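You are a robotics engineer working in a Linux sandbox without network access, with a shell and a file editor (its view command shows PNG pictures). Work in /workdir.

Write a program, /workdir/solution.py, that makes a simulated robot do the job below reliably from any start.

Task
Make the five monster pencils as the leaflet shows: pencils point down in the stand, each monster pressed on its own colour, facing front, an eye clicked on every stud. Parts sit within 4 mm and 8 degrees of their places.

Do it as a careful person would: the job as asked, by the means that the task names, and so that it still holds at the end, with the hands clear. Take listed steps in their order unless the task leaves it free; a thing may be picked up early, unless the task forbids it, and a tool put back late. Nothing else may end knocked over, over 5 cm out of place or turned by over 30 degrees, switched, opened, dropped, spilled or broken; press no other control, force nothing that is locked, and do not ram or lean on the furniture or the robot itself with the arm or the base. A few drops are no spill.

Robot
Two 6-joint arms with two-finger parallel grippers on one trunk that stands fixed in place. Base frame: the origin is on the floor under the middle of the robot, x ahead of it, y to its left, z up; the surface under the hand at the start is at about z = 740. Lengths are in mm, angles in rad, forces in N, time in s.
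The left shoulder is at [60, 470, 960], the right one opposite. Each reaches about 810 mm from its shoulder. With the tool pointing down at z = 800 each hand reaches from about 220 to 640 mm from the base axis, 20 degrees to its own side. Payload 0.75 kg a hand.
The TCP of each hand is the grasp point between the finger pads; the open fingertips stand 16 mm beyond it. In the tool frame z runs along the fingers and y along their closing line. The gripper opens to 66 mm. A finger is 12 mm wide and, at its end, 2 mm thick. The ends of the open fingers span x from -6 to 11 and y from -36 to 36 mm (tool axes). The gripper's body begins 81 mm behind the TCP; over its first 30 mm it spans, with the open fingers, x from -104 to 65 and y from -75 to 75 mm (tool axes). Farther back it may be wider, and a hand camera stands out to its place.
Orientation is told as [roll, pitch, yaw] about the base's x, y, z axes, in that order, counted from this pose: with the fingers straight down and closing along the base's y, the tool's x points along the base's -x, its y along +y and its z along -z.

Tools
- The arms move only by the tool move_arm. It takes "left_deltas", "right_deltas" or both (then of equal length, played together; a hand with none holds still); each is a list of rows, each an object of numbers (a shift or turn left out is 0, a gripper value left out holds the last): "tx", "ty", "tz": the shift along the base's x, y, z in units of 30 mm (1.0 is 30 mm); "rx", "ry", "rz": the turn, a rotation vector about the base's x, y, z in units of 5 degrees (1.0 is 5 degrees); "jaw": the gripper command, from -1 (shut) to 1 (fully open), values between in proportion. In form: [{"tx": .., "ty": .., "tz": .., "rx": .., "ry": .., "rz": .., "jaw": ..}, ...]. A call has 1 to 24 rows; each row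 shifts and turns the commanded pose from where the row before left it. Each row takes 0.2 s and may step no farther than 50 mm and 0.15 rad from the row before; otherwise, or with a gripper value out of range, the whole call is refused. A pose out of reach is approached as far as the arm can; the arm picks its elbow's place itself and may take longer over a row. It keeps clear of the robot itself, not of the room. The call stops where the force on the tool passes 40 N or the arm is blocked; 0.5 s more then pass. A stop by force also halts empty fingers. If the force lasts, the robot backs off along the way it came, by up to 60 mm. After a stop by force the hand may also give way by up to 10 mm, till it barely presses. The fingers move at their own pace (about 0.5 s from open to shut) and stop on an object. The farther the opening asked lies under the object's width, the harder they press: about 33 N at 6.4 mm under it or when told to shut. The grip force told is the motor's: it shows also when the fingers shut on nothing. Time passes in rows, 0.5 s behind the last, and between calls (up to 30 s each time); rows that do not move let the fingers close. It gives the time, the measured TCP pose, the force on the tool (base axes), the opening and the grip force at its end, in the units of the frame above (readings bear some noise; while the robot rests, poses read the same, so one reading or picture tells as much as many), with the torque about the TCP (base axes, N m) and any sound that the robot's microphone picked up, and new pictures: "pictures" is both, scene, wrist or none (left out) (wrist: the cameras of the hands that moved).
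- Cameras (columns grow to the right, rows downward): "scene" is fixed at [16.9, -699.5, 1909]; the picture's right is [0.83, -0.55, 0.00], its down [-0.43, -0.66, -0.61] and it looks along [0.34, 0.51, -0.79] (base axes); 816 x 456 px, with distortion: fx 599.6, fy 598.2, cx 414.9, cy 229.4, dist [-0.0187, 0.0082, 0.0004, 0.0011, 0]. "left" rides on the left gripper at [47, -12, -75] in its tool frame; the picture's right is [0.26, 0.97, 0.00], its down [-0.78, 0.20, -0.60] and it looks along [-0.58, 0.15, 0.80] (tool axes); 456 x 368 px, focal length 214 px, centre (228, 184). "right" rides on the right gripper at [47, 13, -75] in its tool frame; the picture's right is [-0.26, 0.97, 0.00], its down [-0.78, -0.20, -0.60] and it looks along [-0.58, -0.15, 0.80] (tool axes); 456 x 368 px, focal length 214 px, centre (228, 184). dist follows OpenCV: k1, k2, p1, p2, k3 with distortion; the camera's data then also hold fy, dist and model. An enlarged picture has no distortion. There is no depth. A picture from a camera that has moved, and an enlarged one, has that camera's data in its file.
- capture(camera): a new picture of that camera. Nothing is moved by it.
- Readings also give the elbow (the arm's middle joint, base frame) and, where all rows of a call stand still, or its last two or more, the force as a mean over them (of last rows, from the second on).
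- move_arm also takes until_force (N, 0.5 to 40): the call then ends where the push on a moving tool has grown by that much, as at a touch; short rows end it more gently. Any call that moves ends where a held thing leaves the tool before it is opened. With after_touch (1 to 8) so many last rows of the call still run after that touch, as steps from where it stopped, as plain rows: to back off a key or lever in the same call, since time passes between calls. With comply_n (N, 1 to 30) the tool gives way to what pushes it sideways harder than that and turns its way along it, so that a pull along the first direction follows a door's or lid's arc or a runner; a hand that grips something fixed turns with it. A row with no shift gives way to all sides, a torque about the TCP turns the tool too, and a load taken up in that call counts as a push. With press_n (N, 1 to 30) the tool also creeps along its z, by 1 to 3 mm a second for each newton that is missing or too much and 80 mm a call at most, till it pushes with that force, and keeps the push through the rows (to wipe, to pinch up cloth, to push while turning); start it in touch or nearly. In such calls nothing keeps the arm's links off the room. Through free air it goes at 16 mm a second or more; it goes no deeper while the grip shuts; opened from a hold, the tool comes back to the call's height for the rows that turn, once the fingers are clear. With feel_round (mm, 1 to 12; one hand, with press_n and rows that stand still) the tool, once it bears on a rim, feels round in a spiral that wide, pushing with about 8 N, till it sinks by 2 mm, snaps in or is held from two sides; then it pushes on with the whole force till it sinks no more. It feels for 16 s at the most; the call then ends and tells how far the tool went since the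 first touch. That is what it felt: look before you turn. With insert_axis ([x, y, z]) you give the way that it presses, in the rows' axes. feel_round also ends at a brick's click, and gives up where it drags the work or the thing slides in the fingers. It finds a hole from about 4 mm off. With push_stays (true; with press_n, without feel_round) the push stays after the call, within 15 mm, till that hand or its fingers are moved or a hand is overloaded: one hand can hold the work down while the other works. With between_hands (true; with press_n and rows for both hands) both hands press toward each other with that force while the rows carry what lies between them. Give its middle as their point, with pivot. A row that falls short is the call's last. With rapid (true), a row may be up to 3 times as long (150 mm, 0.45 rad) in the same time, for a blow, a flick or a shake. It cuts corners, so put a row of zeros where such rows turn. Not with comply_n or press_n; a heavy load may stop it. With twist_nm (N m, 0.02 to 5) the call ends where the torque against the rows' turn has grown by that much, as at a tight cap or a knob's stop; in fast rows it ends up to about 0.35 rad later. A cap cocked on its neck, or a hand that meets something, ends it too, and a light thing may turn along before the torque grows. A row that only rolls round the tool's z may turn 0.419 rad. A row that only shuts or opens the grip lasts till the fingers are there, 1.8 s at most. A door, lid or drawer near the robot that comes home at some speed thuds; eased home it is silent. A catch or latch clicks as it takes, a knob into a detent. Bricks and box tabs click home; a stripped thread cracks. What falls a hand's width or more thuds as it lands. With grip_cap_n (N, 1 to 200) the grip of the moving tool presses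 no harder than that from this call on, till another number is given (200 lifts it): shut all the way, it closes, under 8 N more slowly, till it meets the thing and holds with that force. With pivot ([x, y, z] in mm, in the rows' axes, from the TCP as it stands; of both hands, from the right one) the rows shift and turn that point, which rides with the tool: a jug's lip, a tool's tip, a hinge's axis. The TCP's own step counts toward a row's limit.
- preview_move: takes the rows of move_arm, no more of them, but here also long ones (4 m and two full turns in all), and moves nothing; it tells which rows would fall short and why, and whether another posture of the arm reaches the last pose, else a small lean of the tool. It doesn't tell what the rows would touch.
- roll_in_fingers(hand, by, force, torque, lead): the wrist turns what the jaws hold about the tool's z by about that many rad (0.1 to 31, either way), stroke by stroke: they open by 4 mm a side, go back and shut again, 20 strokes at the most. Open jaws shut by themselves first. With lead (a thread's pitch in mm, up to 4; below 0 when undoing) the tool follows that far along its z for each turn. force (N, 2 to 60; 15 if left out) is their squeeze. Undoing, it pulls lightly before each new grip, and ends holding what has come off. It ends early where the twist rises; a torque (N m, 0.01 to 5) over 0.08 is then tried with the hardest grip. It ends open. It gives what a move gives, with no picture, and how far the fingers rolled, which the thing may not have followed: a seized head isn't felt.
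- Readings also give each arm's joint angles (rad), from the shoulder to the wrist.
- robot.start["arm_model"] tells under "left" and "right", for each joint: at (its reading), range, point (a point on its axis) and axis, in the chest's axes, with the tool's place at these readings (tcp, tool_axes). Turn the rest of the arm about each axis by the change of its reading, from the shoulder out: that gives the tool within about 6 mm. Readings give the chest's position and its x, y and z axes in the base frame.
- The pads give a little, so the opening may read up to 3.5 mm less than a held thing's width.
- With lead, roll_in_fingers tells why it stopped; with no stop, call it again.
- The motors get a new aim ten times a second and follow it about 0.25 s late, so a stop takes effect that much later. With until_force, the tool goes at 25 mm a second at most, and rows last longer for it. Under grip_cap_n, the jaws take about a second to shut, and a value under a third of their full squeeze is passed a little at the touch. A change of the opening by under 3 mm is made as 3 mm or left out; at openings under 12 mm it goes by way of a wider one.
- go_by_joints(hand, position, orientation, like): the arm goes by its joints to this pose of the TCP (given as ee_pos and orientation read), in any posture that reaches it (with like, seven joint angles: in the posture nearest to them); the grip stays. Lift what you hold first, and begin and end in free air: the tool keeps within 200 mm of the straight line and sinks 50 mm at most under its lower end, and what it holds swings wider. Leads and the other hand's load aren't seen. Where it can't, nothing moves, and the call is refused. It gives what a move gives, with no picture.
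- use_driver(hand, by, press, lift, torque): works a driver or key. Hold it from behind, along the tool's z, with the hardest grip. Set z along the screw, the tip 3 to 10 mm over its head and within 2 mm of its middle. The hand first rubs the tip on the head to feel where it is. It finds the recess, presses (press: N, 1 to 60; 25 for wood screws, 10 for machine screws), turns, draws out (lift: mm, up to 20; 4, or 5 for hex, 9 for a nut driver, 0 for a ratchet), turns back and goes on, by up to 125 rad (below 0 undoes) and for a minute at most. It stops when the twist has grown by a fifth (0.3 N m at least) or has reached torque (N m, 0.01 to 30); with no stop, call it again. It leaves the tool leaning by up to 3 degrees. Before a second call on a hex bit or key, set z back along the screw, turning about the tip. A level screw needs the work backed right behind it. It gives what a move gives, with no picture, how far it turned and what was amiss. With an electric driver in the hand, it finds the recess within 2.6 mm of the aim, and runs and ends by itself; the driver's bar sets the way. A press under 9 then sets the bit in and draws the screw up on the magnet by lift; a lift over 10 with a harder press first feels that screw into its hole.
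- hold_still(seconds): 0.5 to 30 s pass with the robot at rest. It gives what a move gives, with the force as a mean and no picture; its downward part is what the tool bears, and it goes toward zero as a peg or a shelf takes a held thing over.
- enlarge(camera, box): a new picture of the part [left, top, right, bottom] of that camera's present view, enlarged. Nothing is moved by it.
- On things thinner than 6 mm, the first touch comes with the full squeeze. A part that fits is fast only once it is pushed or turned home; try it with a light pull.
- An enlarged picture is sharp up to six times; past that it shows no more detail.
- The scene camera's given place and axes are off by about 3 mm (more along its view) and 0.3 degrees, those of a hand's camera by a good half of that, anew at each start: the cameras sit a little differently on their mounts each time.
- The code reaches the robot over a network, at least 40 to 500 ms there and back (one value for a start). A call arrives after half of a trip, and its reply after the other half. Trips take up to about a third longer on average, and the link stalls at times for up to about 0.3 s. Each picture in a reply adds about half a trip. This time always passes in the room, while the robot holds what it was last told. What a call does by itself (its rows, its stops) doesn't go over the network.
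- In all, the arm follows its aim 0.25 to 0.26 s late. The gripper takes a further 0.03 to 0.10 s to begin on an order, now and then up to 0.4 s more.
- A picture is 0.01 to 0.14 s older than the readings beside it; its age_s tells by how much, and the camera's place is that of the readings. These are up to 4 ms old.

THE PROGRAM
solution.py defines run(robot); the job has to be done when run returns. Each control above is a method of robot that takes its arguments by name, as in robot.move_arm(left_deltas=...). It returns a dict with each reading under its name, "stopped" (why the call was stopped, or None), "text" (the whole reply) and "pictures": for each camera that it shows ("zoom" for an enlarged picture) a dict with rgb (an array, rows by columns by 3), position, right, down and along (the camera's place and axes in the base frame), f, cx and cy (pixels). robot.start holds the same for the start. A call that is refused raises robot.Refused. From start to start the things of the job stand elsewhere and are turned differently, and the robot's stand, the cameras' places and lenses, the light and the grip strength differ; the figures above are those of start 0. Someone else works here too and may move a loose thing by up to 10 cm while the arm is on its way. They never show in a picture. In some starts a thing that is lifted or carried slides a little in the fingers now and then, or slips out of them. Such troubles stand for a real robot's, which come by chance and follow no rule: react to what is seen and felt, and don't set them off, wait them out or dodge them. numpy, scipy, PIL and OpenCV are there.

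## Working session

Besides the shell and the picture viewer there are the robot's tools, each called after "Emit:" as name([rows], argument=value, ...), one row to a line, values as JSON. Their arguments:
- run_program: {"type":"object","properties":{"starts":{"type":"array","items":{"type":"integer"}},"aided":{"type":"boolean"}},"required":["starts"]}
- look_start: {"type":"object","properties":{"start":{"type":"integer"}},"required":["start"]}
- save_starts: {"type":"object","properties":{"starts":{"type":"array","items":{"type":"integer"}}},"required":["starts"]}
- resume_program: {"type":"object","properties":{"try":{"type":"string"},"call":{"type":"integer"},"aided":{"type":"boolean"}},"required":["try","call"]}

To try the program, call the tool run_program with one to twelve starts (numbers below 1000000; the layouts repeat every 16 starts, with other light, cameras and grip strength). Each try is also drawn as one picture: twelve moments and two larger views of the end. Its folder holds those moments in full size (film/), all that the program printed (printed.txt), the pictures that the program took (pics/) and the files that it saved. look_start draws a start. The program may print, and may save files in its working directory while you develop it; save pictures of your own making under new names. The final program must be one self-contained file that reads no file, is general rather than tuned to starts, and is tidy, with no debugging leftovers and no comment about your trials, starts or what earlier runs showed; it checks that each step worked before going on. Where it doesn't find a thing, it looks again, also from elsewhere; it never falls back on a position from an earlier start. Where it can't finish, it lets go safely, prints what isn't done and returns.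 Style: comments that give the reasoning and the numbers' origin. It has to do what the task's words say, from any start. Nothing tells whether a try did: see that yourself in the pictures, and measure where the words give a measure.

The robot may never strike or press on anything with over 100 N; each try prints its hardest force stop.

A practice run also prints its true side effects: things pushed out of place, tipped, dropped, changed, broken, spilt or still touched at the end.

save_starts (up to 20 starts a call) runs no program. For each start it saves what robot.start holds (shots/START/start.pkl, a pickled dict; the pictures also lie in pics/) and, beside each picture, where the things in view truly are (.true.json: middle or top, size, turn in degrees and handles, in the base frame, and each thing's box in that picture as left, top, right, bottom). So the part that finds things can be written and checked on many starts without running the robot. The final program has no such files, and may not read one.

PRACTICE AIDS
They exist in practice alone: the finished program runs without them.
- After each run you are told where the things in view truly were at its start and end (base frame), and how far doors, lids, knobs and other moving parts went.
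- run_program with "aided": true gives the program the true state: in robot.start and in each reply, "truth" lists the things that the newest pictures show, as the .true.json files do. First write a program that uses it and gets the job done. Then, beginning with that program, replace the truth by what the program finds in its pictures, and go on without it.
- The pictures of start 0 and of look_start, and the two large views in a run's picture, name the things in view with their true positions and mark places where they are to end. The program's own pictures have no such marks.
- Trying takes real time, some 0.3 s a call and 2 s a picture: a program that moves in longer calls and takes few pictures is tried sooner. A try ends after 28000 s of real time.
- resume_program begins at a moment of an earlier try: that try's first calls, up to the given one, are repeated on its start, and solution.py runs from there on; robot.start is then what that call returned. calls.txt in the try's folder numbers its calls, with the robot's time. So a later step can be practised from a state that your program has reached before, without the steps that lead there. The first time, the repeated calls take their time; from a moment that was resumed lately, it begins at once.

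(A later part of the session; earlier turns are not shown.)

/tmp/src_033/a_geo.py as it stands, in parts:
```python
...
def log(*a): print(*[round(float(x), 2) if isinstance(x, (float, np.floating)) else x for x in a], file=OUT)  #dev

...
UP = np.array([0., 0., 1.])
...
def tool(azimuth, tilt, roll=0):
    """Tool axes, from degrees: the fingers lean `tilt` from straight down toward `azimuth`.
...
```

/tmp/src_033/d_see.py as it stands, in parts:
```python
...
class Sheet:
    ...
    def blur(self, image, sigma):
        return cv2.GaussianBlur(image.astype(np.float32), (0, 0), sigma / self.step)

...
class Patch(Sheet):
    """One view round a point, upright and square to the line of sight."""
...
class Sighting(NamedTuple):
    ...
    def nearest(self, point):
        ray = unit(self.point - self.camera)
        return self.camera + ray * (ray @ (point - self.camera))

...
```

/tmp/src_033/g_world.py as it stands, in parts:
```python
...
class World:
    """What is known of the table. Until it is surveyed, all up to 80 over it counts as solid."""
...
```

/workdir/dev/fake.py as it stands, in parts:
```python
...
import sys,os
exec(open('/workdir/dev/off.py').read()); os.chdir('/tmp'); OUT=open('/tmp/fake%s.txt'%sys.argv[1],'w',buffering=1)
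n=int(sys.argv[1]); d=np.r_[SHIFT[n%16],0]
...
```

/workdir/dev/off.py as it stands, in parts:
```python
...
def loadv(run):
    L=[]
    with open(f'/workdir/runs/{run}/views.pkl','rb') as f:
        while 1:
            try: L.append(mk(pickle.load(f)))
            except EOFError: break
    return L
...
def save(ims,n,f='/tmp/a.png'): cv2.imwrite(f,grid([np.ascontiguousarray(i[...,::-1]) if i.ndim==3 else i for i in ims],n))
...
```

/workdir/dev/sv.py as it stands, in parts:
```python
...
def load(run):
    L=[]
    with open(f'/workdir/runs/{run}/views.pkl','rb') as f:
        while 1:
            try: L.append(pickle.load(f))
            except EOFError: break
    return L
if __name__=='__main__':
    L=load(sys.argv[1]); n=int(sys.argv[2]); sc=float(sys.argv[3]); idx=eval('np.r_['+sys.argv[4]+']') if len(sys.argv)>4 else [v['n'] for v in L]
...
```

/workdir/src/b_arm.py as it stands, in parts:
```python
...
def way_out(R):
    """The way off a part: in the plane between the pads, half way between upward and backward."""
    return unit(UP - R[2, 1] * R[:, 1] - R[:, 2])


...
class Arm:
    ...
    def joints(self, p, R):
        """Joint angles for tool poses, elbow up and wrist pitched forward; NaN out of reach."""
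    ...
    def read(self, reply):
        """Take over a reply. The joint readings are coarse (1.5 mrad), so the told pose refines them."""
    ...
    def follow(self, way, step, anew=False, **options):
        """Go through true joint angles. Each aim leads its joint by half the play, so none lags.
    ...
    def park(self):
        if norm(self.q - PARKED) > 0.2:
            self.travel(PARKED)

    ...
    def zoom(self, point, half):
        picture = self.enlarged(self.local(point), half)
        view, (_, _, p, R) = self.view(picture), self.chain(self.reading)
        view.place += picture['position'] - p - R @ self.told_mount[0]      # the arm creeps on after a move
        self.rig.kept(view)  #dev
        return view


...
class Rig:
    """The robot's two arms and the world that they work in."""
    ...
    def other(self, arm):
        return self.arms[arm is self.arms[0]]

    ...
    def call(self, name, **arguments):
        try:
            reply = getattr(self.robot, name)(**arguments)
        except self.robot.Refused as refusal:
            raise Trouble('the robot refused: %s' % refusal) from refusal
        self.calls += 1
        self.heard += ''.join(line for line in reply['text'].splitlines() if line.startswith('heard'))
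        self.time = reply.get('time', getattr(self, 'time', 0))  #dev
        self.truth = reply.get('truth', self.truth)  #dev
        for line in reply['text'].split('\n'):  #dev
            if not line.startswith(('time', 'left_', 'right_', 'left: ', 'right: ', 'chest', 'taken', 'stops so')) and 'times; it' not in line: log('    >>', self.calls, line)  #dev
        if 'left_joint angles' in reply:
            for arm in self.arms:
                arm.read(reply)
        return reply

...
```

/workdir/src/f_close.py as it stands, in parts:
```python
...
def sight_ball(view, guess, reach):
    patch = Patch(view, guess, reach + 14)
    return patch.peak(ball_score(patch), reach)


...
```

```bash
cd /workdir && cat > /tmp/v6.py <<'E'
exec(open('/workdir/dev/off.py').read())
V=loadv('035_start116'); ims=[]
for v in V[-10:]:
    im=cv2.resize(np.ascontiguousarray(v.rgb[::-1,::-1]),(380,306)); cv2.putText(im,'%d %s c%d'%(v.n,v.tag,v.call),(3,14),0,.5,(255,0,0),1); ims.append(im)
L=[]
with open('/workdir/runs/035_start116/imprints.pkl','rb') as f:
    while 1:
        try: L.append(pickle.load(f))
        except EOFError: break
for c,k,im in [L[-10],L[-9],L[-8],L[-1]]:
    im=cv2.resize(im,(380,306)); cv2.putText(im,'imp c%d'%c,(3,14),0,.5,(255,0,0),1); ims.append(im)
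save(ims,5)
E
python3 /tmp/v6.py; cat src/c_cal.py; for r in 112 116 119 123; do echo $r; grep -B3 -A1 "readings say" runs/035_start$r/o.txt | grep -v settle | grep "readings\|gripped" | sed "s/array//g; s/  */ /g; s/\[ /[/g" | paste - - | awk '{print}' | sed 's/readings say.*picture//; s/(.T.*//' | paste - <(grep "^  grip \(white\|.* monster\)" runs/035_start$r/o.txt | awk '{print $4}') | cut -c1-110; done
```

```text
# ---------------------------------------------------------------- calibration

# The hands lie some degrees from where they are read, because each joint's zero is off. The
# offsets, and each camera's seat on its hand, follow from marks that many pictures share.
# One sigma for each: six joints (the wrist's are the worst), the seat's shift and its turn.
DOUBTS = np.r_[np.radians([1, 1, 1, 2.5, 2.5, 2.5]), [2.5] * 3, np.radians([0.2] * 3)]


def landmarks(view):
    """SIFT marks of a picture, as rays in the camera's axes; the dark fingers are left out."""
    grey = cv2.resize(cv2.cvtColor(view.rgb, cv2.COLOR_RGB2GRAY), None, fx=2, fy=2, interpolation=cv2.INTER_CUBIC)
    smooth = cv2.medianBlur(grey, 9)
    bright = (cv2.erode(smooth, np.ones((7, 7))) > 0.35 * np.percentile(smooth, 75)).astype(np.uint8)
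    marks, words = cv2.SIFT_create(1500, contrastThreshold=0.02).detectAndCompute(grey, bright)
    if len(marks) < 2:
        return np.zeros((0, 3)), np.zeros((0, 128), np.float32)
    pixels = (np.array([m.pt for m in marks]) + 0.25) / 2
    return view.rays(pixels) @ view.axes, np.sqrt(words / (words.sum(1, keepdims=True) + 1e-6))


def shared_marks(views):
    """For each sighting of a mark that three pictures or more show: its picture, mark and ray."""
    rays, words = zip(*map(landmarks, views))
    first = np.cumsum([0] + [len(r) for r in rays])
    links = []
    for i, j in itertools.combinations(range(len(views)), 2):
        if min(len(rays[i]), len(rays[j])) < 12:
            continue
        likeness = words[i] @ words[j].T
        best, second = -np.partition(-likeness, 1, axis=1)[:, :2].T
        a = np.flatnonzero(1 - best < 0.62 * (1 - second))      # Lowe's ratio of 0.79, squared
        b = likeness[a].argmax(1)
        plane = unit(np.cross(views[j].place - views[i].place, rays[i][a] @ views[i].axes.T))
        near = np.abs((plane * (rays[j][b] @ views[j].axes.T)).sum(1)) < 0.17
        a, b = a[near], b[near]
        if len(a) < 12:
            continue
        flat = [r[:, :2] / r[:, 2:] for r in (rays[i][a], rays[j][b])]
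        fits = cv2.findEssentialMat(*flat, np.eye(3), cv2.RANSAC, 0.999, 0.8 / views[i].f)[1]
        if fits is not None and fits.sum() >= 12:
            links.append(np.c_[first[i] + a, first[j] + b][fits[:, 0] > 0])
    if not links:
        raise Trouble('the pictures share no marks')
    links = np.concatenate(links)
    graph = coo_matrix((np.ones(len(links)), links.T), (first[-1],) * 2)
    mark = connected_components(graph, directed=False)[1]
    picture = np.repeat(np.arange(len(views)), np.diff(first))
    sightings = np.bincount(mark)
    pictures = np.bincount(np.unique(np.c_[mark, picture], axis=0)[:, 0])
    keep = ((pictures >= 3) & (sightings <= 1.3 * pictures))[mark]
    return picture[keep], np.unique(mark[keep], return_inverse=True)[1], np.concatenate(rays)[keep]


def crossing(places, rays, weights=1., group=None):
    """The point nearest to all rays; with `group`, one point for each group of them."""
    across = (np.eye(3) - rays[:, :, None] * rays[:, None]) * np.reshape(weights, (-1, 1, 1))
    terms = np.concatenate([across, across @ places[:, :, None]], 2).reshape(len(rays), 12)
    index = np.zeros(len(rays), int) if group is None else group
    sums = np.stack([np.bincount(index, column) for column in terms.T], 1).reshape(-1, 3, 4)
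    points = np.linalg.solve(sums[..., :3] + 1e-12 * np.eye(3), sums[..., 3:])[..., 0]
    return points[0] if group is None else points


def calibrate(rig, shots):
    """Fit joint offsets and camera seats to (arm, reading, picture) shots. Gives the marks that fit well."""
    picture, mark, seen = shared_marks([arm.view(shot, reading) for arm, reading, shot in shots])

    def seat(arm, x):
        x = x.reshape(2, 12)[rig.arms.index(arm)] * DOUBTS
        return x[:6], (arm.told_mount[0] + x[6:9], rotation(x[9:]) @ arm.told_mount[1])

    def cameras(x):
        places, axes = [], []
        for arm, reading, _ in shots:
            offset, mount = seat(arm, x)
            _, _, p, R = arm.chain(reading + offset)
            places.append(p + R @ mount[0])
            axes.append(R @ mount[1])
        return np.array(places), np.array(axes)

    def misses(x, weights):
        """How far, in pixels, each ray passes its mark; how far away that is; and the marks."""
        places, axes = (a[picture] for a in cameras(x))
        rays = (axes @ seen[..., None])[..., 0]
        marks = crossing(places, rays, weights, mark)
        to_mark = marks[mark] - places
        return 214 * (unit(to_mark) - rays), norm(to_mark, axis=1), marks

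    x, weights = np.zeros(24), np.ones(len(mark))
    for scale in np.r_[np.geomspace(12, 0.5, 12), [0.5] * 6]:     # wrong matches fade out gradually
        miss, far, marks = misses(x, weights)
        trust = 1 / (1 + (norm(miss, axis=1) / scale) ** 2) ** 2 + 1e-6
        weights = trust * (400 / np.maximum(far, 100)) ** 2
        miss = misses(x, weights)[0]
        root = np.sqrt(trust)[:, None] / (2 * scale)
        J = np.stack([((misses(x + step, weights)[0] - miss) * root).ravel() for step in 1e-3 * np.eye(24)], 1) / 1e-3
        x -= np.linalg.solve(J.T @ J + np.eye(24), J.T @ (miss * root).ravel() + x)
    doubt = np.sqrt(np.diag(np.linalg.inv(J.T @ J + np.eye(24)))).reshape(2, 12) * DOUBTS
    log('calibrated', len(mark), (trust > .25).mean(), np.median(norm(miss, axis=1)), np.bincount(picture, trust > .25).astype(int))  #dev
    for arm, d in zip(rig.arms, doubt): o, m = seat(arm, x); log(' ', arm.name, np.degrees(o) * 10, m[0], np.degrees(turn_between(arm.told_mount[1], m[1])) * 10, 'doubt', np.degrees(d[:6]) * 10, d[6:9])  #dev
    if (trust > 0.25).sum() < 500 or doubt[:, :6].max() > np.radians(0.4):
        raise Trouble('the pictures do not settle where the hands are')
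    for arm in rig.arms:
        arm.offset, arm.mount = seat(arm, x)
    return marks[np.bincount(mark, trust > 0.25) >= 4]


112
  [-0.5 -0.2 -0.3]	 gripped green monster 37.4 [0.3 0.3 0.2] [0.1 0.2 -0.5] 	right
  [-0.4 1.6 -0.4]	 gripped green monster 43.4 [0.3 -0.5 0.1] [0.8 -0.1 -0.6] 	left
  [0. 0. 0.]	 gripped purple monster 43.8 [0.5 -0.3 0.4] [0.7 -0.1 -0.1] 	right
  [-1.6 -0.2 -0.9]	 gripped purple monster 30.6 [-0.4 -0.2 -0.9] [-0.5 -0.2 -1.1] 	left
116
  [-0.2 -0.9 0. ]	 gripped green monster 38.7 [-2.1 1.1 -1.2] [-2.5 1. -1.1] 	left
  [-0.1 0.3 0. ]	 gripped purple monster 44.0 [-0.4 0.1 0.1] [-0.6 0.1 -0.2] 	right
  [-2.1 -0. -1.2]	 gripped purple monster 44.0 [-0.6 0.1 0.3] [-0.7 0.7 0.3] 	left
  [-0.6 2.7 -0.8]	 gripped purple monster 44.0 [-0. -0.2 -0.9] [-0.8 0. -1.4] 	left
  [-0.2 -0.1 -0.1]	 gripped orange monster 30.1 [0.6 0.7 -1.7] [0.6 0.6 -1.9] 	right
  [-0.1 -0.3 0. ]	 gripped orange monster 30.4 [-0.7 -0.3 0.4] [-0.9 0.1 0.8] 	left
  [-0.5 0.8 -0.1]	 gripped blue monster 38.3 [0.4 0.1 -0.5] [0.1 0.6 -0.9] 	right
  [0.1 -0.6 0.2]	 gripped blue monster 43.3 [-0.8 0.3 -0.1] [-0.2 0.6 -0. ] 	left
  [0.6 0.5 0.4]	 gripped red monster 30.8 [0.5 -0.1 0.1] [1.6 -0. -0.9] 	right
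  [-0.5 2.9 -0.8]	 gripped red monster 30.8 [0.3 0.2 -0.4] [-0.3 0.1 -1. ] 	left
  [-0.2 -0.1 -0.1]	 gripped white eye 17.2 [0.3 0.6 0.2] [0.1 0.5 0.2] 	left
  [0.1 -0. 0.1]	 gripped white eye 17.2 [-0.4 -0.3 -0.8] [-0.2 -0.4 -0.8] 	left
  [-0.4 1. -0.3]	 gripped white eye 18.5 [-0.2 0.1 -0.5] [-0.5 1.1 -0.9] 	left
  [-0.9 2.4 -0.9]	 gripped white eye 17.2 [-0.3 0.1 0.1] [-1.2 2.6 -0.8] 	left
  [-6.4 -2.2 -3. ]	 gripped white eye 16.9 [0.4 0.2 -0.3] [-5.9 -2. -3.3] 	left
  [0.7 4. -0.2]	 gripped white eye 16.9 [-0.2 -1. -0.8] [0.5 2.9 -1. ] 	left
  [-0.3 1.9 -0.4]	 gripped white eye 18.0 [-1. -0.2 -1.6] [-1.3 1.7 -2.1] 	left
  [-0.7 2. -0.7]	 gripped white eye 17.4 [-0.9 0.1 0.1] [-1.6 2.2 -0.5] False	left
119
  [0. 0.9 0.1]	 gripped green monster 37.8 [-0. -0.4 -1. ] [-0.2 -0.4 -1.3] 	right
  [0. 0. 0.]	 gripped green monster 43.3 [-0.3 0.2 -0.2] [-0.5 0.4 -0.3] 	left
  [-0.6 -0.1 -0.3]	 gripped green monster 43.4 [-0.6 -0. -0.6] [-0.8 -0.2 -0.6] 	left
  [-0.6 0.1 -0.3]	 gripped purple monster 33.6 [1. 0.1 0. ] [0.6 0.3 -0.5] 	right
  [-0.7 2.6 0. ]	 gripped purple monster 31.6 [-0.5 0.5 -0.3] [-0.7 -1.2 -0.4] 	right
  [-0.1 2.2 -0.4]	 gripped purple monster 30.7 [-1. 0.3 -0.5] [-1.1 0.7 -0.9] 	left
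  [-0.3 0.2 -0.1]	 gripped orange monster 30.9 [1. 0.3 0.6] [0.9 0.7 0.6] 	right
  [-0.1 0.3 0. ]	 gripped blue monster 37.8 [-0.3 -0.4 -0.5] [0. -0.1 -0.6] 	right
  [-0.2 -1.3 -0.3]	 gripped blue monster 43.8 [-0.2 -0.1 -0.7] [-0.6 0.8 -1.1] 	right
  [-0.1 0.3 0. ]	 gripped red monster 30.4 [-0.3 -0.3 -0.4] [-0.1 -0.1 -0.1] 	right
  [-0.8 0.4 -0.5]	 gripped white eye 19.2 [-0.2 0.4 -0.7] [-1.1 0.9 -1.2] 	left
  [0.6 2.7 -0.1]	 gripped green monster 37.9 [-0.6 0.5 -0.4] [-0.1 0.4 -0.5] 	left
  [-0. 0.4 -0.1]	 gripped white eye 17.4 [-0.4 -0. -0.1] [-0.4 0.3 -0.2] 	left
  [-0.9 0.8 -0.5]	 gripped white eye 17.4 [0.6 -0.7 -0.4] [-0.3 0.1 -0.9] 	left
  [0. 0. 0.]	 gripped white eye 17.4 [-1. 0.1 -0.8] [-1. 0.1 -0.8] 	right
  [-0.2 2.6 -0.5]	 gripped white eye 18.8 [-0.1 -0.6 -0.1] [-0.3 2. -0.6] 	left
  [-0.9 -0.8 -0.6]	 gripped white eye 17.6 [0.4 0.4 -0.4] [-0.5 -0.3 -0.9] 	right
  [-2. 4.4 -0.4]	 gripped white eye 17.6 [-0.7 0.1 0. ] [-2.6 4.5 -0.4] 	right
  [-0.6 -0.9 -0.4]	 gripped white eye 19.5 [-0.4 -0.1 0.2] [-1. -0.9 -0.2] 	right
123
  [0.2 0.4 0.1]	 gripped green monster 42.8 [0. -0.5 -0. ] [0.4 -0. -0.3] 	right
  [-1.2 -0.3 -0.6]	 gripped green monster 43.0 [-0.1 0.1 1.1] [-0.8 -0.2 -0.1] 	left
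  [-0.1 -0.6 -0.2]	 gripped purple monster 43.9 [-0.7 0.4 -0.6] [-1.1 -0.1 -0.5] 	right
  [0.2 0.6 0. ]	 gripped purple monster 43.9 [0.5 -0.4 0.3] [0.8 0.1 0.2] 	left
  [-0.2 1.3 -0.3]	 gripped purple monster 44.0 [-0.5 -0.3 -0.4] [-0.1 -0.3 -1.4] 	left
  [0.4 0.5 0.1]	 gripped purple monster 43.9 [-0.2 -0.3 0.3] [-0.5 0.1 2.3] 	left
  [0. 0. 0.]	 gripped orange monster 44.0 [0.3 -0.2 -0. ] [0.2 -0.3 -0.2] 	right
  [-0.3 -0.2 -0.1]	 gripped orange monster 30.4 [0.3 -0.4 -0.3] [1.4 1.3 -0.9] 	left
```

View /tmp/a.png

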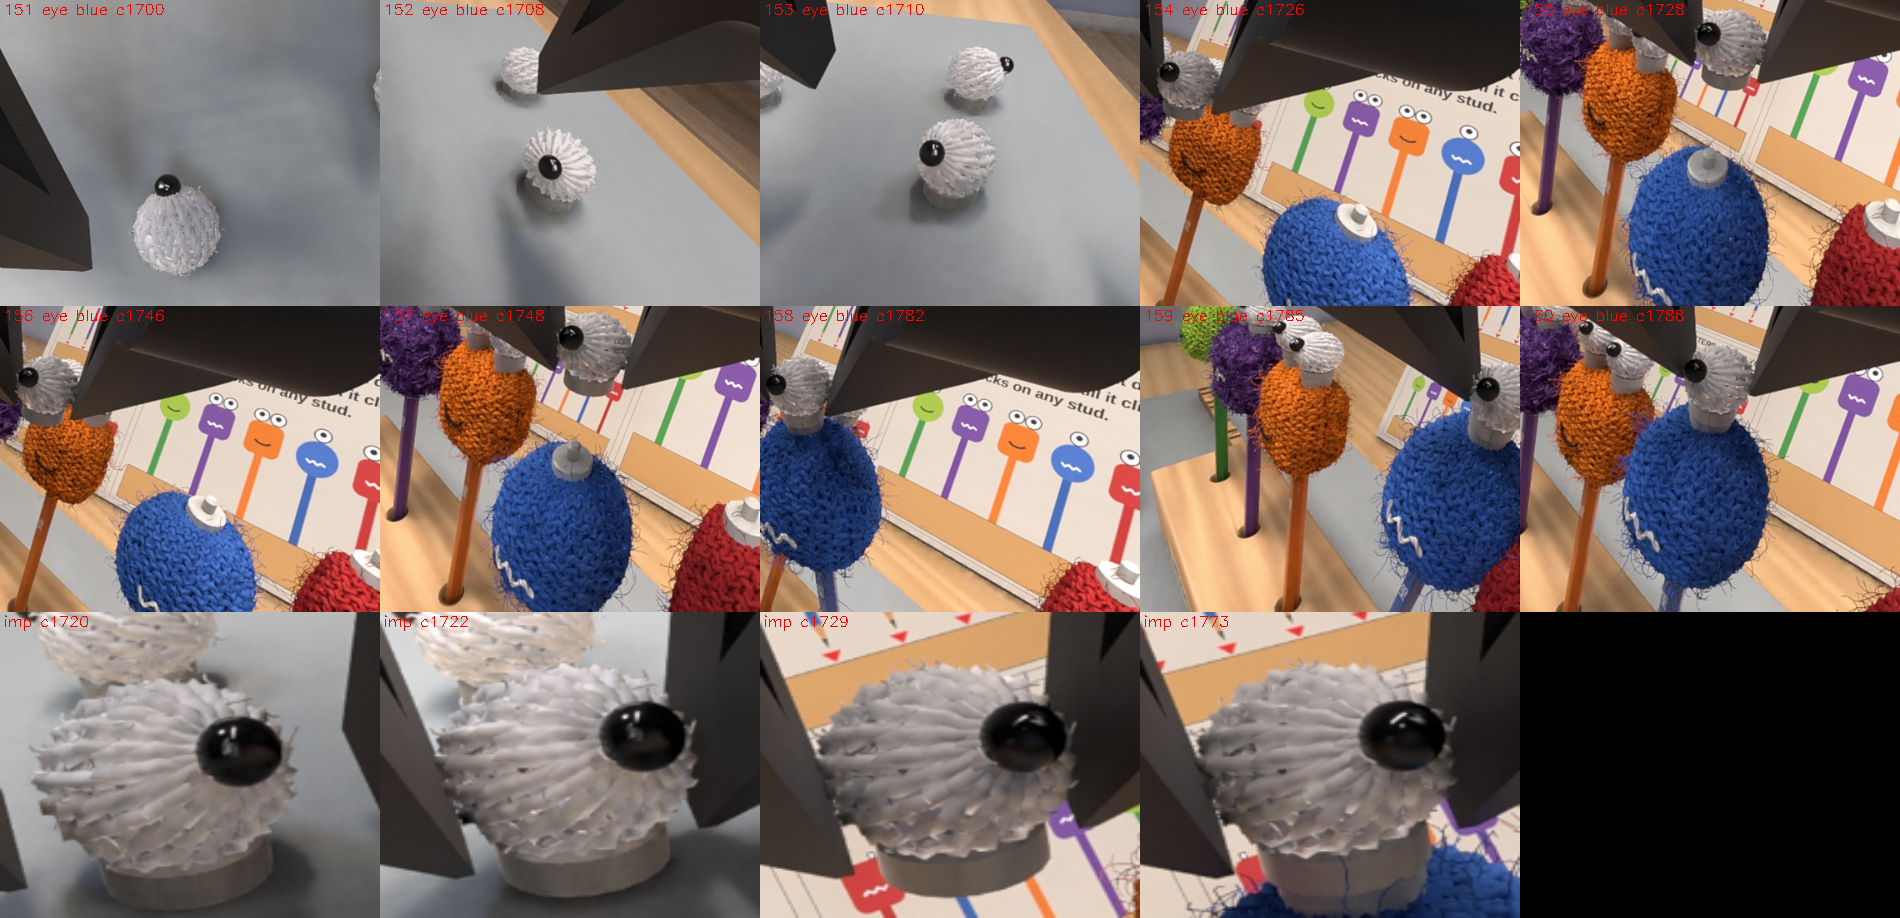

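```bash
cd /workdir && ls runs/035_start116 | grep -v ck_; sed -n '1760,1795p' runs/035_start116/calls.txt | cut -c1-150; grep -n ">>" runs/035_start116/o.txt | tail -22 | cut -c1-170; for r in 112 119 123; do grep -h ">>" runs/035_start$r/o.txt | sed 's/ *>> [0-9]* //' | sed 's/[0-9.]\+/N/g' | sort | uniq -c | sort -rn | head -5 | cut -c1-200; done; tail -5 runs/035_start116/printed.txt | cut -c1-300
```

```text
calls.txt
film
film.png
imprints.pkl
o.txt
over.pkl
over1638.pkl
peeks.pkl
pics
printed.txt
solution.py
views.pkl
1760 3691.3 s move_arm
1761 3692.4 s move_arm
1762 3693.5 s move_arm
1763 3693.7 s enlarge
1764 3694.8 s move_arm
1765 3694.9 s enlarge
1766 3696.1 s move_arm
1767 3696.3 s enlarge
1768 3697.4 s move_arm
1769 3697.6 s enlarge
1770 3698.8 s move_arm
1771 3698.9 s enlarge
1772 3700.1 s move_arm
1773 3700.2 s enlarge
1774 3701.4 s move_arm
1775 3702.9 s move_arm
1776 3703.9 s move_arm
1777 3705.0 s move_arm
1778 3706.1 s move_arm
1779 3707.1 s move_arm
1780 3708.2 s move_arm
1781 3712.4 s move_arm
1782 3712.6 s enlarge
1783 3718.3 s move_arm
1784 3722.8 s move_arm
1785 3722.9 s enlarge
1786 3728.6 s move_arm
1787 3729.5 s move_arm
1788 3729.6 s enlarge
1789 3735.9 s move_arm
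1790 3741.3 s move_arm
1791 3744.4 s move_arm
1792 3750.0 s move_arm
1793 3754.7 s move_arm
427:    >> 527 heard: snap
732:    >> 857 heard: snap
949:    >> 1089 heard: snap
1029:    >> 1171 heard: snap
1159:    >> 1303 heard: snap
1240:    >> 1389 heard: snap
1288:    >> 1437 heard: snap
1343:    >> 1498 heard: snap
1396:    >> 1548 heard: snap
1513:    >> 1688 heard: snap
1611:    >> 1791 stopped in row 11 (left hand): the held thing left the tool; the commanded pose is now the measured one
      2 heard: snap
      9 heard: snap
      2 heard: snap
      1 stopped in row N (left hand): the force on the tool passed its limit at N N (the readings are from after the stop); the commanded pose is now the measured one
Trouble: the purple monster does not click onto its pencil
Trouble: the eye turned as the fingers closed
Trouble: the eye turned as the fingers closed
Trouble: the thing at [417. 100. 952.] is not as expected
While finishing: the left arm was stopped: stopped in row 11 (left hand): the held thing left the tool; the commanded pose is now the measured one
```

```bash
cd /workdir && grep -h -B7 "heard: snap" runs/035_start116/o.txt runs/035_start119/o.txt -A1 | grep "press \|heard\|down" | sed "s/  */ /g; s/\[ /[/g; s/\] \[[^]]*\] lag/] lag/" | awk '{ if ($1==">>") {h=1; print $0} else print "   ",$1,$4,"lag",$6,$NF}' | grep -v "^$" | tail -75 | paste - - - - - | cut -c1-200
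```

```text
    down 0. lag lag 4.6]	    down -0.3] lag 1.06 11.5]	 >> 1688 heard: snap	    press -1.2] lag 4.0 12.2]	    down -2.6] lag 6.76 6.3]
    down -2.9] lag 8.91 11.8]	    down -9.9] lag 6.89 7.6]	    press -12.2] lag 10.04 13.9]	    press -13.9] lag 16.86 22.4]	    press -29.2] lag 10.92 11.1]
    press -29.2] lag 11.92 12.2]	 >> 733 heard: snap	    press -30.2] lag 13.94 13.4]	    press -15.1] lag -1.25 ]	    press -17.1] lag -0.9 -0.1]
    press -21.8] lag -0.56 3.6]	    press -24.6] lag -0.01 2.4]	    press -24.9] lag 1.24 3.7]	    press -25.6] lag 1.51 5.7]	    press -26. lag lag 10.3]
 >> 893 heard: snap	    press -26.9] lag 6.21 15.5]	    down -4.2] lag -1.33 2.8]	    down -10.7] lag -1.29 0.6]	    press -15. lag lag 1.8]
    press -19.2] lag -1.75 3.8]	    press -26. lag lag ]	    press -26.4] lag -0.77 5.3]	    press -27.7] lag 1.32 11.5]	 >> 1004 heard: snap
    press -28.3] lag 5.25 16.8]	    press -18.5] lag -0.55 2.7]	    press -22. lag lag 3.3]	    press -24.3] lag 1.54 2.7]	    press -27.3] lag 2.54 2.1]
    press -27.4] lag 4.26 5.1]	    press -27.9] lag 5.76 8.5]	    press -27.9] lag 7.75 ]	 >> 1094 heard: snap	    press -29. lag lag 17.1]
    press -11.7] lag -0.75 ]	    press -15.7] lag -1.43 1.9]	    press -19. lag lag ]	    press -20.9] lag 0.1 1.3]	    press -25.7] lag -0.89 0.8]
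    press -26.6] lag 1.17 3.4]	    press -27.4] lag 3.23 ]	 >> 1201 heard: snap	    press -28.6] lag 7.4 19.2]	    down 2.7] lag -8.01 1.9]
    down 2.2] lag -6.43 6.6]	    down 1.8] lag -4.77 4.8]	    press 1.5] lag -1.74 9.6]	 >> 1361 heard: snap	    press 0.6] lag 0.97 15.4]
    down 2.7] lag 6.02 4.4]	    down 2.4] lag 7.11 4.5]	    down 2.4] lag 8.66 7.3]	    press 1.8] lag 10.5 8.4]	 >> 1419 heard: snap
    press 1.2] lag 13.18 12.9]	    press -1.5] lag 9.1 13.7]	    press -1.3] lag 10.7 14.7]	    press -1.5] lag 13.26 21.7]	 >> 1538 heard: snap
    press -2.8] lag 15.83 29.2]	    down 11.4] lag 7.72 4.1]	    down 5.5] lag 6.03 -1.7]	    down 2.5] lag 5.94 -1.7]	    down 2. lag lag -1.1]
    down 2.2] lag 7.58 2.7]	    down 1.8] lag 8.56 6.6]	    down 1.3] lag 9.86 6.3]	 >> 1583 heard: snap	    down 0. lag lag 15.9]
```

```bash
cd /workdir && cat > /tmp/v7.py <<'E'
exec(open('/workdir/dev/off.py').read())
def loadi(run):
    L=[]
    with open(f'/workdir/runs/{run}/imprints.pkl','rb') as f:
        while 1:
            try: L.append(pickle.load(f))
            except EOFError: break
    return L
if __name__=='__main__':
  ims=[]
  for run,sel in (('035_start116',(3,9,13,14,15,17)),('035_start119',(4,11,15,17))):
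    L=loadi(run); C=open(f'/workdir/runs/{run}/calls.txt').read().split('\n')
    P=[]; k=0
    while k<len(L)-1:
        if L[k+1][0]-L[k][0]==2 and not (k and L[k][0]-L[k-1][0]==2) and not (k+2<len(L) and L[k+2][0]-L[k+1][0]==2): P.append((L[k],L[k+1])); k+=2
        else: k+=1
    print(len(P))
    for s in sel:
        for c,kind,im in P[s]:
            im=cv2.resize(im,(300,300)); cv2.putText(im,'%s c%d'%(run[-3:],c),(3,14),0,.5,(255,0,0),1)
            for g in (75,150,225): im[g,::6]=(0,255,0); im[::6,g]=(0,255,0)
            ims.append(im)
  save(ims,6)
E
python3 /tmp/v7.py
```

```text
19
21
```

View /tmp/a.png

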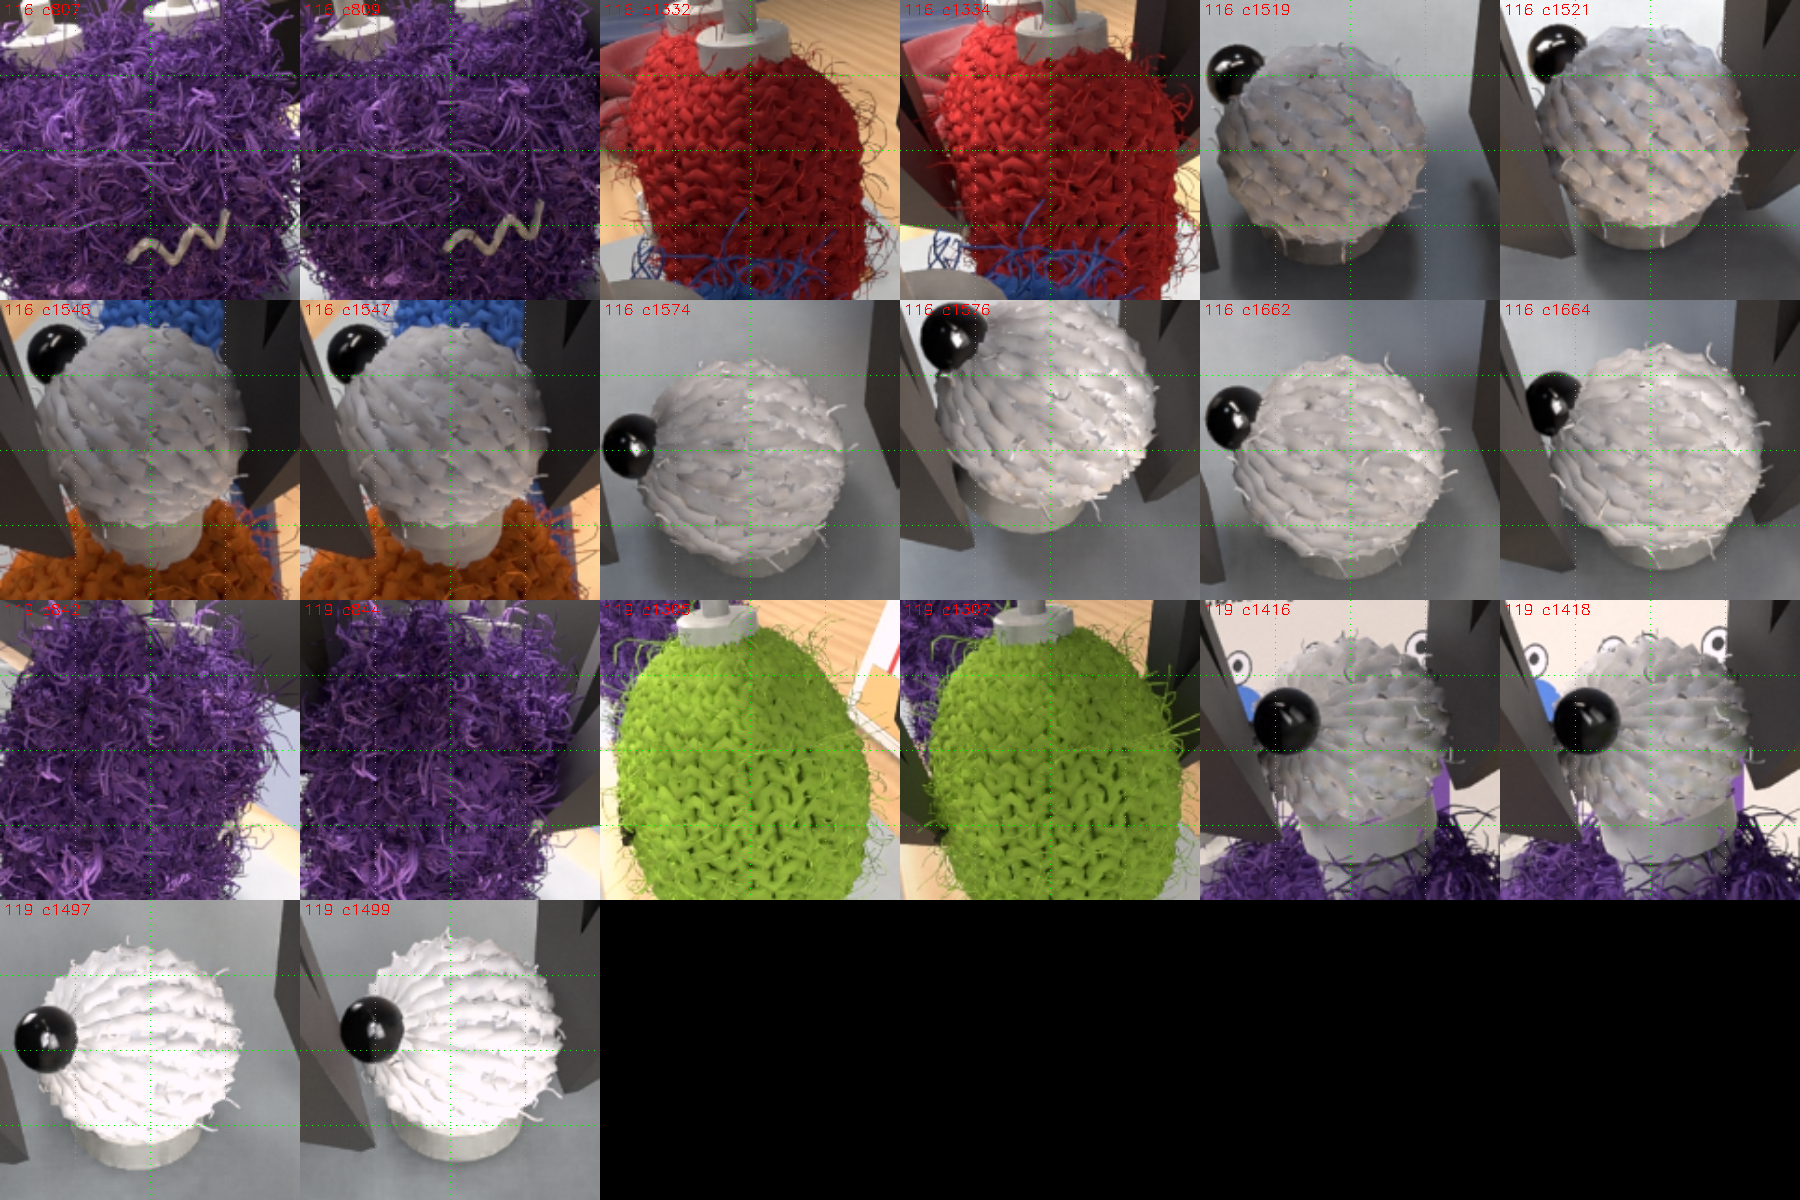

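```bash
cd /workdir && cat src/t_6.py; cat build.py; sed -n 1,103p src/a_geo.py | grep -v "^$" | head -110
```

```text
def run(robot):
    rig = Rig(robot, World()); L, Rr = rig.arms
    def show(tag, r):
        print(tag, r['stopped'], [l[:400] for l in r['text'].split('\n') if ':' not in l[:22] or not l.split(':')[0].replace(' ', '_').startswith(('left_', 'right_', 'time', 'chest'))], [k for k in r if not k.startswith(('left_', 'right_'))], (Rr.aim - Rr.reading).round(3) * 1000)
    Rr.park(); L.follow([L.joints(np.array([450., -60, 950]), tool(0, 80))], 20, anew=True, hold=2)
    q0 = Rr.q
    for goal in (Rr.joints(np.array([400., -110, 1020]), tool(60, 60)), Rr.joints(np.array([380., -60, 990]), tool(60, 60))):
        try:
            show('near', Rr.follow([goal], 20, anew=True, hold=2)); print(Rr.clearance(Rr.q, L.solids()), Rr.clearance(goal, L.solids()))
        except Trouble as t: print(t)
        show('back', Rr.follow([q0], 20, anew=True, hold=2))
    rows = [{'tx': 1.2} for _ in range(16)]
    show('far', rig.call('move_arm', right_deltas=rows)); print(Rr.pose()[0])
    show('back', rig.call('move_arm', right_deltas=[{'tx': -1.2} for _ in range(16)])); print(Rr.pose()[0], Rr.chain(q0)[2])
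    _, _, p, R = Rr.chain(PARKED)
    r = rig.call('go_by_joints', hand='right', position=p.tolist(), orientation=Rotation.from_matrix(R @ DOWNWARD).as_euler('xyz').tolist(), like=np.insert(PARKED, 2, 0).tolist()); Rr.aim = PARKED.copy(); show('joints', r)
    for q in Rr.joints(np.array([450., -250, 900]), tool(30, 40)), PARKED:
        show('then', Rr.follow([q], 20, anew=True, hold=2))
"""python3 build.py [final] [extra files...]: join src/[a-s]_*.py (+ extras) into solution.py"""
import sys,glob,re
final='final' in sys.argv; extra=[a for a in sys.argv[1:] if a.endswith('.py')]; ck=[a for a in sys.argv[1:] if ':' in a]
files=sorted(glob.glob('/workdir/src/[a-s]_*.py'))+['/workdir/src/'+e for e in extra]
out=[]
for f in files:
    for l in open(f):
        if l.rstrip().endswith('#dev'):
            if not final: out.append(l)
        elif l.lstrip().startswith('#final '):
            if final: out.append(l.replace('#final ',''))
        else: out.append(l)
s=''.join(out)
for c in ck:
    import base64,pickle
    r,n=c.split(':'); b=open(f'/workdir/runs/{r}/ck_{n}.pkl','rb').read(); s+='\nBLOB=%r\n'%base64.b64encode(b); print('resume',r,'call',pickle.loads(b)[0])
if final: s=re.sub(r'\n{4,}','\n\n\n',s).rstrip()+'\n'
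open('/workdir/solution.py','w').write(s)
"""Make the five monster pencils: pencils into the stand, monsters onto them, eyes onto the studs.
Lengths are in mm, angles in rad unless a name or comment says degrees, all in the base frame.
"""
import itertools
from typing import NamedTuple
import cv2
import numpy as np
from scipy.sparse import coo_matrix
from scipy.sparse.csgraph import connected_components
from scipy.spatial.transform import Rotation
import pickle, time, os  #dev
np.set_printoptions(suppress=True, precision=1, linewidth=200)  #dev
OUT = open(os.environ.get('LOGF', 'o.txt'), 'w', buffering=1)  #dev
def log(*a): print(*[round(float(x), 2) if isinstance(x, (float, np.floating)) else x for x in a], file=OUT)  #dev
# ---------------------------------------------------------------- geometry
UP = np.array([0., 0., 1.])
DOWNWARD = np.diag([-1., 1., -1.])      # the tool's axes where its orientation reads [0, 0, 0]
norm = np.linalg.norm
class Trouble(Exception):
    """A step could not be done as planned; the message says what was seen."""
class Missing(Trouble):
    """A thing is not where it was last seen."""
def ramp(x, zero, one):
    return np.clip((x - zero) / (one - zero), 0, 1)
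def unit(v):
    return v / norm(v, axis=-1, keepdims=True)
def turn(axis, angle):
    """Rotation about base axis 0, 1 or 2; an array of angles gives an array of matrices."""
    i, j = (axis + 1) % 3, (axis + 2) % 3
    R = np.zeros(np.shape(angle) + (3, 3))
    R[..., axis, axis] = 1
    R[..., i, i] = R[..., j, j] = np.cos(angle)
    R[..., j, i] = np.sin(angle)
    R[..., i, j] = -np.sin(angle)
    return R
def rotation(vector):
    return Rotation.from_rotvec(vector).as_matrix()
def turn_between(R0, R1):
    """Rotation vector, in base axes, that takes R0 to R1."""
    return Rotation.from_matrix(R1 @ np.swapaxes(R0, -1, -2)).as_rotvec()
def tool(azimuth, tilt, roll=0):
    """Tool axes, from degrees: the fingers lean `tilt` from straight down toward `azimuth`.
    With roll 0 they close level and the hand's camera is on the underside.
    """
    a, t, r = (np.radians(x) for x in (azimuth, tilt, roll))
    return turn(2, a) @ turn(1, -t) @ DOWNWARD @ turn(2, r)
def heading(v):
    return np.arctan2(v[..., 1], v[..., 0])
def wrap(angle):
    return (angle + np.pi) % (2 * np.pi) - np.pi
def combinations(*values):
    """Every combination of the given values, as one flat array for each argument."""
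    return [g.ravel() for g in np.meshgrid(*values, indexing='ij')]
def solid(centre, half=(0, 0, 0), radius=0., axes=np.eye(3)):
    """A box of the given half sizes, grown by `radius`: so also a ball or a rod."""
    return np.r_[centre, half, radius, axes.ravel()]
def rod(a, b, radius):
    z = unit(b - a)
    x = unit(np.cross(z, [0.36, 0.48, 0.8]))
    return solid((a + b) / 2, (0, 0, norm(b - a) / 2), radius, np.stack([x, np.cross(z, x), z], 1))
def distance(points, solids):
    """How far each point is from the nearest of the solids; below zero inside one."""
    best = np.full(points.shape[:-1], np.inf)
    for s in solids:
        beyond = np.abs((points - s[:3]) @ s[7:].reshape(3, 3)) - s[3:6]
        d = np.sqrt((np.maximum(beyond, 0) ** 2).sum(-1)) + np.minimum(beyond.max(-1), 0) - s[6]
        best = np.minimum(best, d)
    return best
```

```bash
cd /workdir && sed -i "s/'chest', 'taken', 'stops so'))/'chest', 'taken', 'stops so', 'left joints', 'right joints'))/" src/b_arm.py && cat > src/t_7.py <<'E'
def run(robot):
    rig = Rig(robot, World()); T = rig.truth
    eyes = [np.array(t['centre']) for t in T if t['name'].endswith('eye')]; mons = [np.array(t['centre']) for t in T if t['name'].endswith('monster')]
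    for arm, az, tilt, roll in ((rig.arms[1], 20, 40, 0), (rig.arms[0], -30, 36, 60)):
        rig.other(arm).park()
        c = max(eyes, key=lambda e: e[1]) if eyes else np.array([432., -120, 758])
        R = tool(az, tilt, roll); q0 = arm.joints(c + 55 * way_out(R) - R @ [2.5, 0, 11], R)
        if np.isnan(q0[0]): print('unreached'); continue
        arm.follow([arm.joints(c + 150 * UP - R @ [2.5, 0, 11], R)], 20, anew=True, hold=2)
        arm.follow([q0], 10, hold=2)
        s = [sight_ball(arm.zoom(c, 50), c, 35)]; c = s[0].nearest(c)
        def grain():
            P = Patch(arm.zoom(c, 24), c, 16, 0.1); sh = np.log(P.grey + 20); return P.blur(sh, 0.15) - P.blur(sh, 1)
        ref = grain()
        def shift():
            m = cv2.matchTemplate(grain(), ref[70:-70, 70:-70], cv2.TM_CCOEFF_NORMED); _, a, _, k = cv2.minMaxLoc(m); return (np.array(k) - 70) * 0.1, round(a, 2)
        print(arm.name, q0.round(2), s[0].score)
        for j in range(6):
            out = []
            for sgn in (1, -1, 1):
                d = np.zeros(6); d[j] = sgn * (0.025, 0.025, 0.03, 0.08, 0.08, 0.12)[j]
                arm.follow([q0 + d], 10, hold=1); arm.follow([q0], 10, hold=2); out += [*shift()]
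            out += [*shift()]
            print(j, *out)
E
python3 build.py t_7.py
```

```text
(no output)
```

Emit:
run_program(starts=[116,119], aided=true)

```text
start 116: the program ran to its end; ended at 169 s after 134 calls; force stops 0; side effects: none; picture: runs/036_start116/film.png
truly, at the start (base frame, mm): class pencil middle [407.0, 497.0, 767.0], turned -90.0 degrees; class pencil middle [407.0, 383.0, 767.0], turned -90.0 degrees; class pencil middle [407.0, 535.0, 767.0], turned -90.0 degrees; class pencil middle [407.0, 459.0, 767.0], turned -90.0 degrees; class pencil middle [407.0, 421.0, 767.0], turned -90.0 degrees; knitted monster middle [430.0, -92.0, 792.0], turned -81.0 degrees; snap-on eye middle [332.0, 30.0, 758.0], turned -65.0 degrees; knitted monster middle [515.0, -55.0, 792.0], turned -90.0 degrees; snap-on eye middle [332.0, -22.0, 758.0], turned -107.0 degrees; snap-on eye middle [336.0, -62.0, 758.0], turned -25.0 degrees; knitted monster middle [430.0, -167.0, 792.0], turned -93.0 degrees; snap-on eye middle [348.0, -141.0, 758.0], turned 70.0 degrees; snap-on eye middle [277.0, 5.0, 758.0], turned -126.0 degrees; knitted monster middle [515.0, -205.0, 792.0], turned -104.0 degrees; snap-on eye middle [277.0, -49.0, 758.0], turned -50.0 degrees; knitted monster middle [515.0, -130.0, 792.0], turned -85.0 degrees
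truly, at the end (base frame, mm): class pencil middle [407.0, 497.0, 767.0], turned -90.0 degrees; class pencil middle [407.0, 383.0, 767.0], turned -90.0 degrees; class pencil middle [407.0, 535.0, 767.0], turned -90.0 degrees; class pencil middle [407.0, 459.0, 767.0], turned -90.0 degrees; class pencil middle [407.0, 421.0, 767.0], turned -90.0 degrees; knitted monster middle [430.0, -92.0, 792.0], turned -81.0 degrees; snap-on eye middle [332.0, 30.0, 758.0], turned -65.0 degrees; knitted monster middle [515.0, -55.0, 792.0], turned -90.0 degrees; snap-on eye middle [332.0, -22.0, 758.0], turned -107.0 degrees; knitted monster middle [430.0, -167.0, 792.0], turned -93.0 degrees; snap-on eye middle [348.0, -141.0, 758.0], turned 70.0 degrees; knitted monster middle [515.0, -205.0, 792.0], turned -104.0 degrees; knitted monster middle [515.0, -130.0, 792.0], turned -85.0 degrees; monster project board middle [395.0, 170.0, 766.0], turned -90.0 degrees; monster pencil stand middle [425.0, 170.0, 777.0], turned -90.0 degrees; red jumper middle [433.0, -499.0, 767.0], its own corners (two of the hem, then the upper outer ends) [[442.0, -406.0, 745.0], [485.0, -611.0, 742.0], [422.0, -520.0, 741.0], [410.0, -507.0, 741.0]], the middle of its top edge [505.0, -524.0, 742.0], 15% lying open
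right [ 1.3  0.7  1.6 -1.   0.7  1.6] 0.6769625
0 [ 0.2 -0.2] 0.94 [ 0.1 -0.1] 0.94 [0.1 0. ] 0.95 [0.1 0. ] 0.94
1 [ 0.3 -0.1] 0.91 [ 0.4 -0.2] 0.96 [0. 0.] 0.9 [0. 0.] 0.89
2 [-0.1  0. ] 0.95 [0.  0.1] 0.95 [-0.1  0.1] 0.94 [-0.1  0.1] 0.93
3 [0.1 0.1] 0.94 [0.1 0. ] 0.94 [ 0.  -0.2] 0.94 [ 0.1 -0.2] 0.94
4 [-0.1  0. ] 0.95 [0.3 0.2] 0.92 [0.2 0. ] 0.95 [0.3 0.1] 0.95
5 [0.1 0. ] 0.94 [-0.2  0. ] 0.95 [-0.1  0. ] 0.91 [0.  0.1] 0.91
left [ 1.2  0.5  1.9 -1.1  0.5  0.6] 0.7564637
0 [-0.2  0.3] 0.96 [0.  0.2] 0.95 [-0.2  0.1] 0.94 [-0.1  0.1] 0.94
1 [0.3 0.2] 0.96 [-0.1  0.2] 0.95 [0.  0.3] 0.96 [0.  0.3] 0.96
2 [-0.1 -0.2] 0.97 [0. 0.] 0.97 [-0.1  0.1] 0.98 [-0.1  0.1] 0.97
3 [0.1 0. ] 0.96 [0.2 0.1] 0.96 [0.  0.1] 0.95 [0.  0.1] 0.95
4 [0.  0.1] 0.96 [ 0.  -0.2] 0.97 [0.1 0.2] 0.97 [0.1 0.3] 0.96
5 [-0.1 -0.1] 0.97 [-0.2  0. ] 0.96 [0.1 0.1] 0.97 [0.2 0.1] 0.96

start 119: the program ran to its end; ended at 200 s after 137 calls; force stops 0; side effects: none; picture: runs/036_start119/film.png
truly, at the start (base frame, mm): class pencil middle [407.0, 347.0, 767.0], turned -90.0 degrees; class pencil middle [407.0, 233.0, 767.0], turned -90.0 degrees; class pencil middle [407.0, 385.0, 767.0], turned -90.0 degrees; class pencil middle [407.0, 309.0, 767.0], turned -90.0 degrees; class pencil middle [407.0, 271.0, 767.0], turned -90.0 degrees; knitted monster middle [430.0, -242.0, 792.0], turned -81.0 degrees; snap-on eye middle [332.0, -108.0, 758.0], turned 106.0 degrees; knitted monster middle [515.0, -205.0, 792.0], turned -90.0 degrees; snap-on eye middle [332.0, -172.0, 758.0], turned -107.0 degrees; snap-on eye middle [332.0, -223.0, 758.0], turned -126.0 degrees; knitted monster middle [430.0, -317.0, 792.0], turned -93.0 degrees; snap-on eye middle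 [336.0, -296.0, 758.0], turned -109.0 degrees; snap-on eye middle [277.0, -145.0, 758.0], turned -126.0 degrees; knitted monster middle [515.0, -355.0, 792.0], turned -104.0 degrees; snap-on eye middle [277.0, -199.0, 758.0], turned -50.0 degrees; knitted monster middle [515.0, -280.0, 792.0], turned -85.0 degrees
truly, at the end (base frame, mm): class pencil middle [407.0, 347.0, 767.0], turned -90.0 degrees; class pencil middle [407.0, 233.0, 767.0], turned -90.0 degrees; class pencil middle [407.0, 385.0, 767.0], turned -90.0 degrees; class pencil middle [407.0, 309.0, 767.0], turned -90.0 degrees; class pencil middle [407.0, 271.0, 767.0], turned -90.0 degrees; knitted monster middle [430.0, -242.0, 792.0], turned -81.0 degrees; snap-on eye middle [332.0, -108.0, 758.0], turned 106.0 degrees; knitted monster middle [515.0, -205.0, 792.0], turned -90.0 degrees; snap-on eye middle [332.0, -172.0, 758.0], turned -107.0 degrees; knitted monster middle [430.0, -317.0, 792.0], turned -93.0 degrees; snap-on eye middle [336.0, -296.0, 758.0], turned -109.0 degrees; snap-on eye middle [277.0, -145.0, 758.0], turned -126.0 degrees; knitted monster middle [515.0, -355.0, 792.0], turned -104.0 degrees; snap-on eye middle [277.0, -199.0, 758.0], turned -50.0 degrees; knitted monster middle [515.0, -280.0, 792.0], turned -85.0 degrees; snap-on eye middle [277.0, -250.0, 758.0], turned -111.0 degrees
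right [ 1.2  0.4  2.2 -1.4  0.5  2.1] 0.94479406
0 [ 0.1 -0.1] 0.93 [ 0.3 -0.1] 0.95 [-0.1 -0.2] 0.94 [-0.1 -0.2] 0.94
1 [0. 0.] 0.94 [-0.2 -0.4] 0.9 [ 0.1 -0.2] 0.89 [ 0.2 -0.3] 0.9
2 [ 0.3 -0.3] 0.88 [ 0.3 -0.1] 0.93 [ 0.1 -0.8] 0.87 [ 0.1 -0.8] 0.87
3 [ 0.  -0.6] 0.91 [0.  0.1] 0.92 [-0.1 -0.3] 0.93 [-0.1 -0.2] 0.92
4 [ 0.  -0.5] 0.91 [ 0.2 -0.2] 0.94 [-0.1 -0.1] 0.92 [-0.2 -0.2] 0.92
5 [ 0.  -0.6] 0.93 [-0.4 -0.4] 0.89 [0.2 0. ] 0.94 [0.2 0. ] 0.94
left [ 1.3  0.8  1.2 -0.7  0.7  0.2] 0.75860745
0 [0. 0.] 0.97 [-0.2  0. ] 0.97 [-0.1 -0.2] 0.95 [ 0.  -0.2] 0.95
1 [ 0.2 -0.2] 0.97 [-0.4 -0.1] 0.93 [0.  0.1] 0.97 [-0.1  0. ] 0.96
2 [-0.3 -0.1] 0.97 [-0.1  0. ] 0.98 [ 0.1 -0.2] 0.97 [ 0.1 -0.3] 0.98
3 [-0.1 -0.3] 0.98 [-0.2 -0.1] 0.95 [-0.1  0.1] 0.96 [-0.1  0.1] 0.95
4 [ 0.2 -0.1] 0.97 [0.1 0.1] 0.98 [-0.5 -0.1] 0.95 [-0.5 -0.1] 0.96
5 [-0.2  0. ] 0.97 [0.1 0. ] 0.98 [-0.5 -0.3] 0.96 [-0.5 -0.2] 0.96
```

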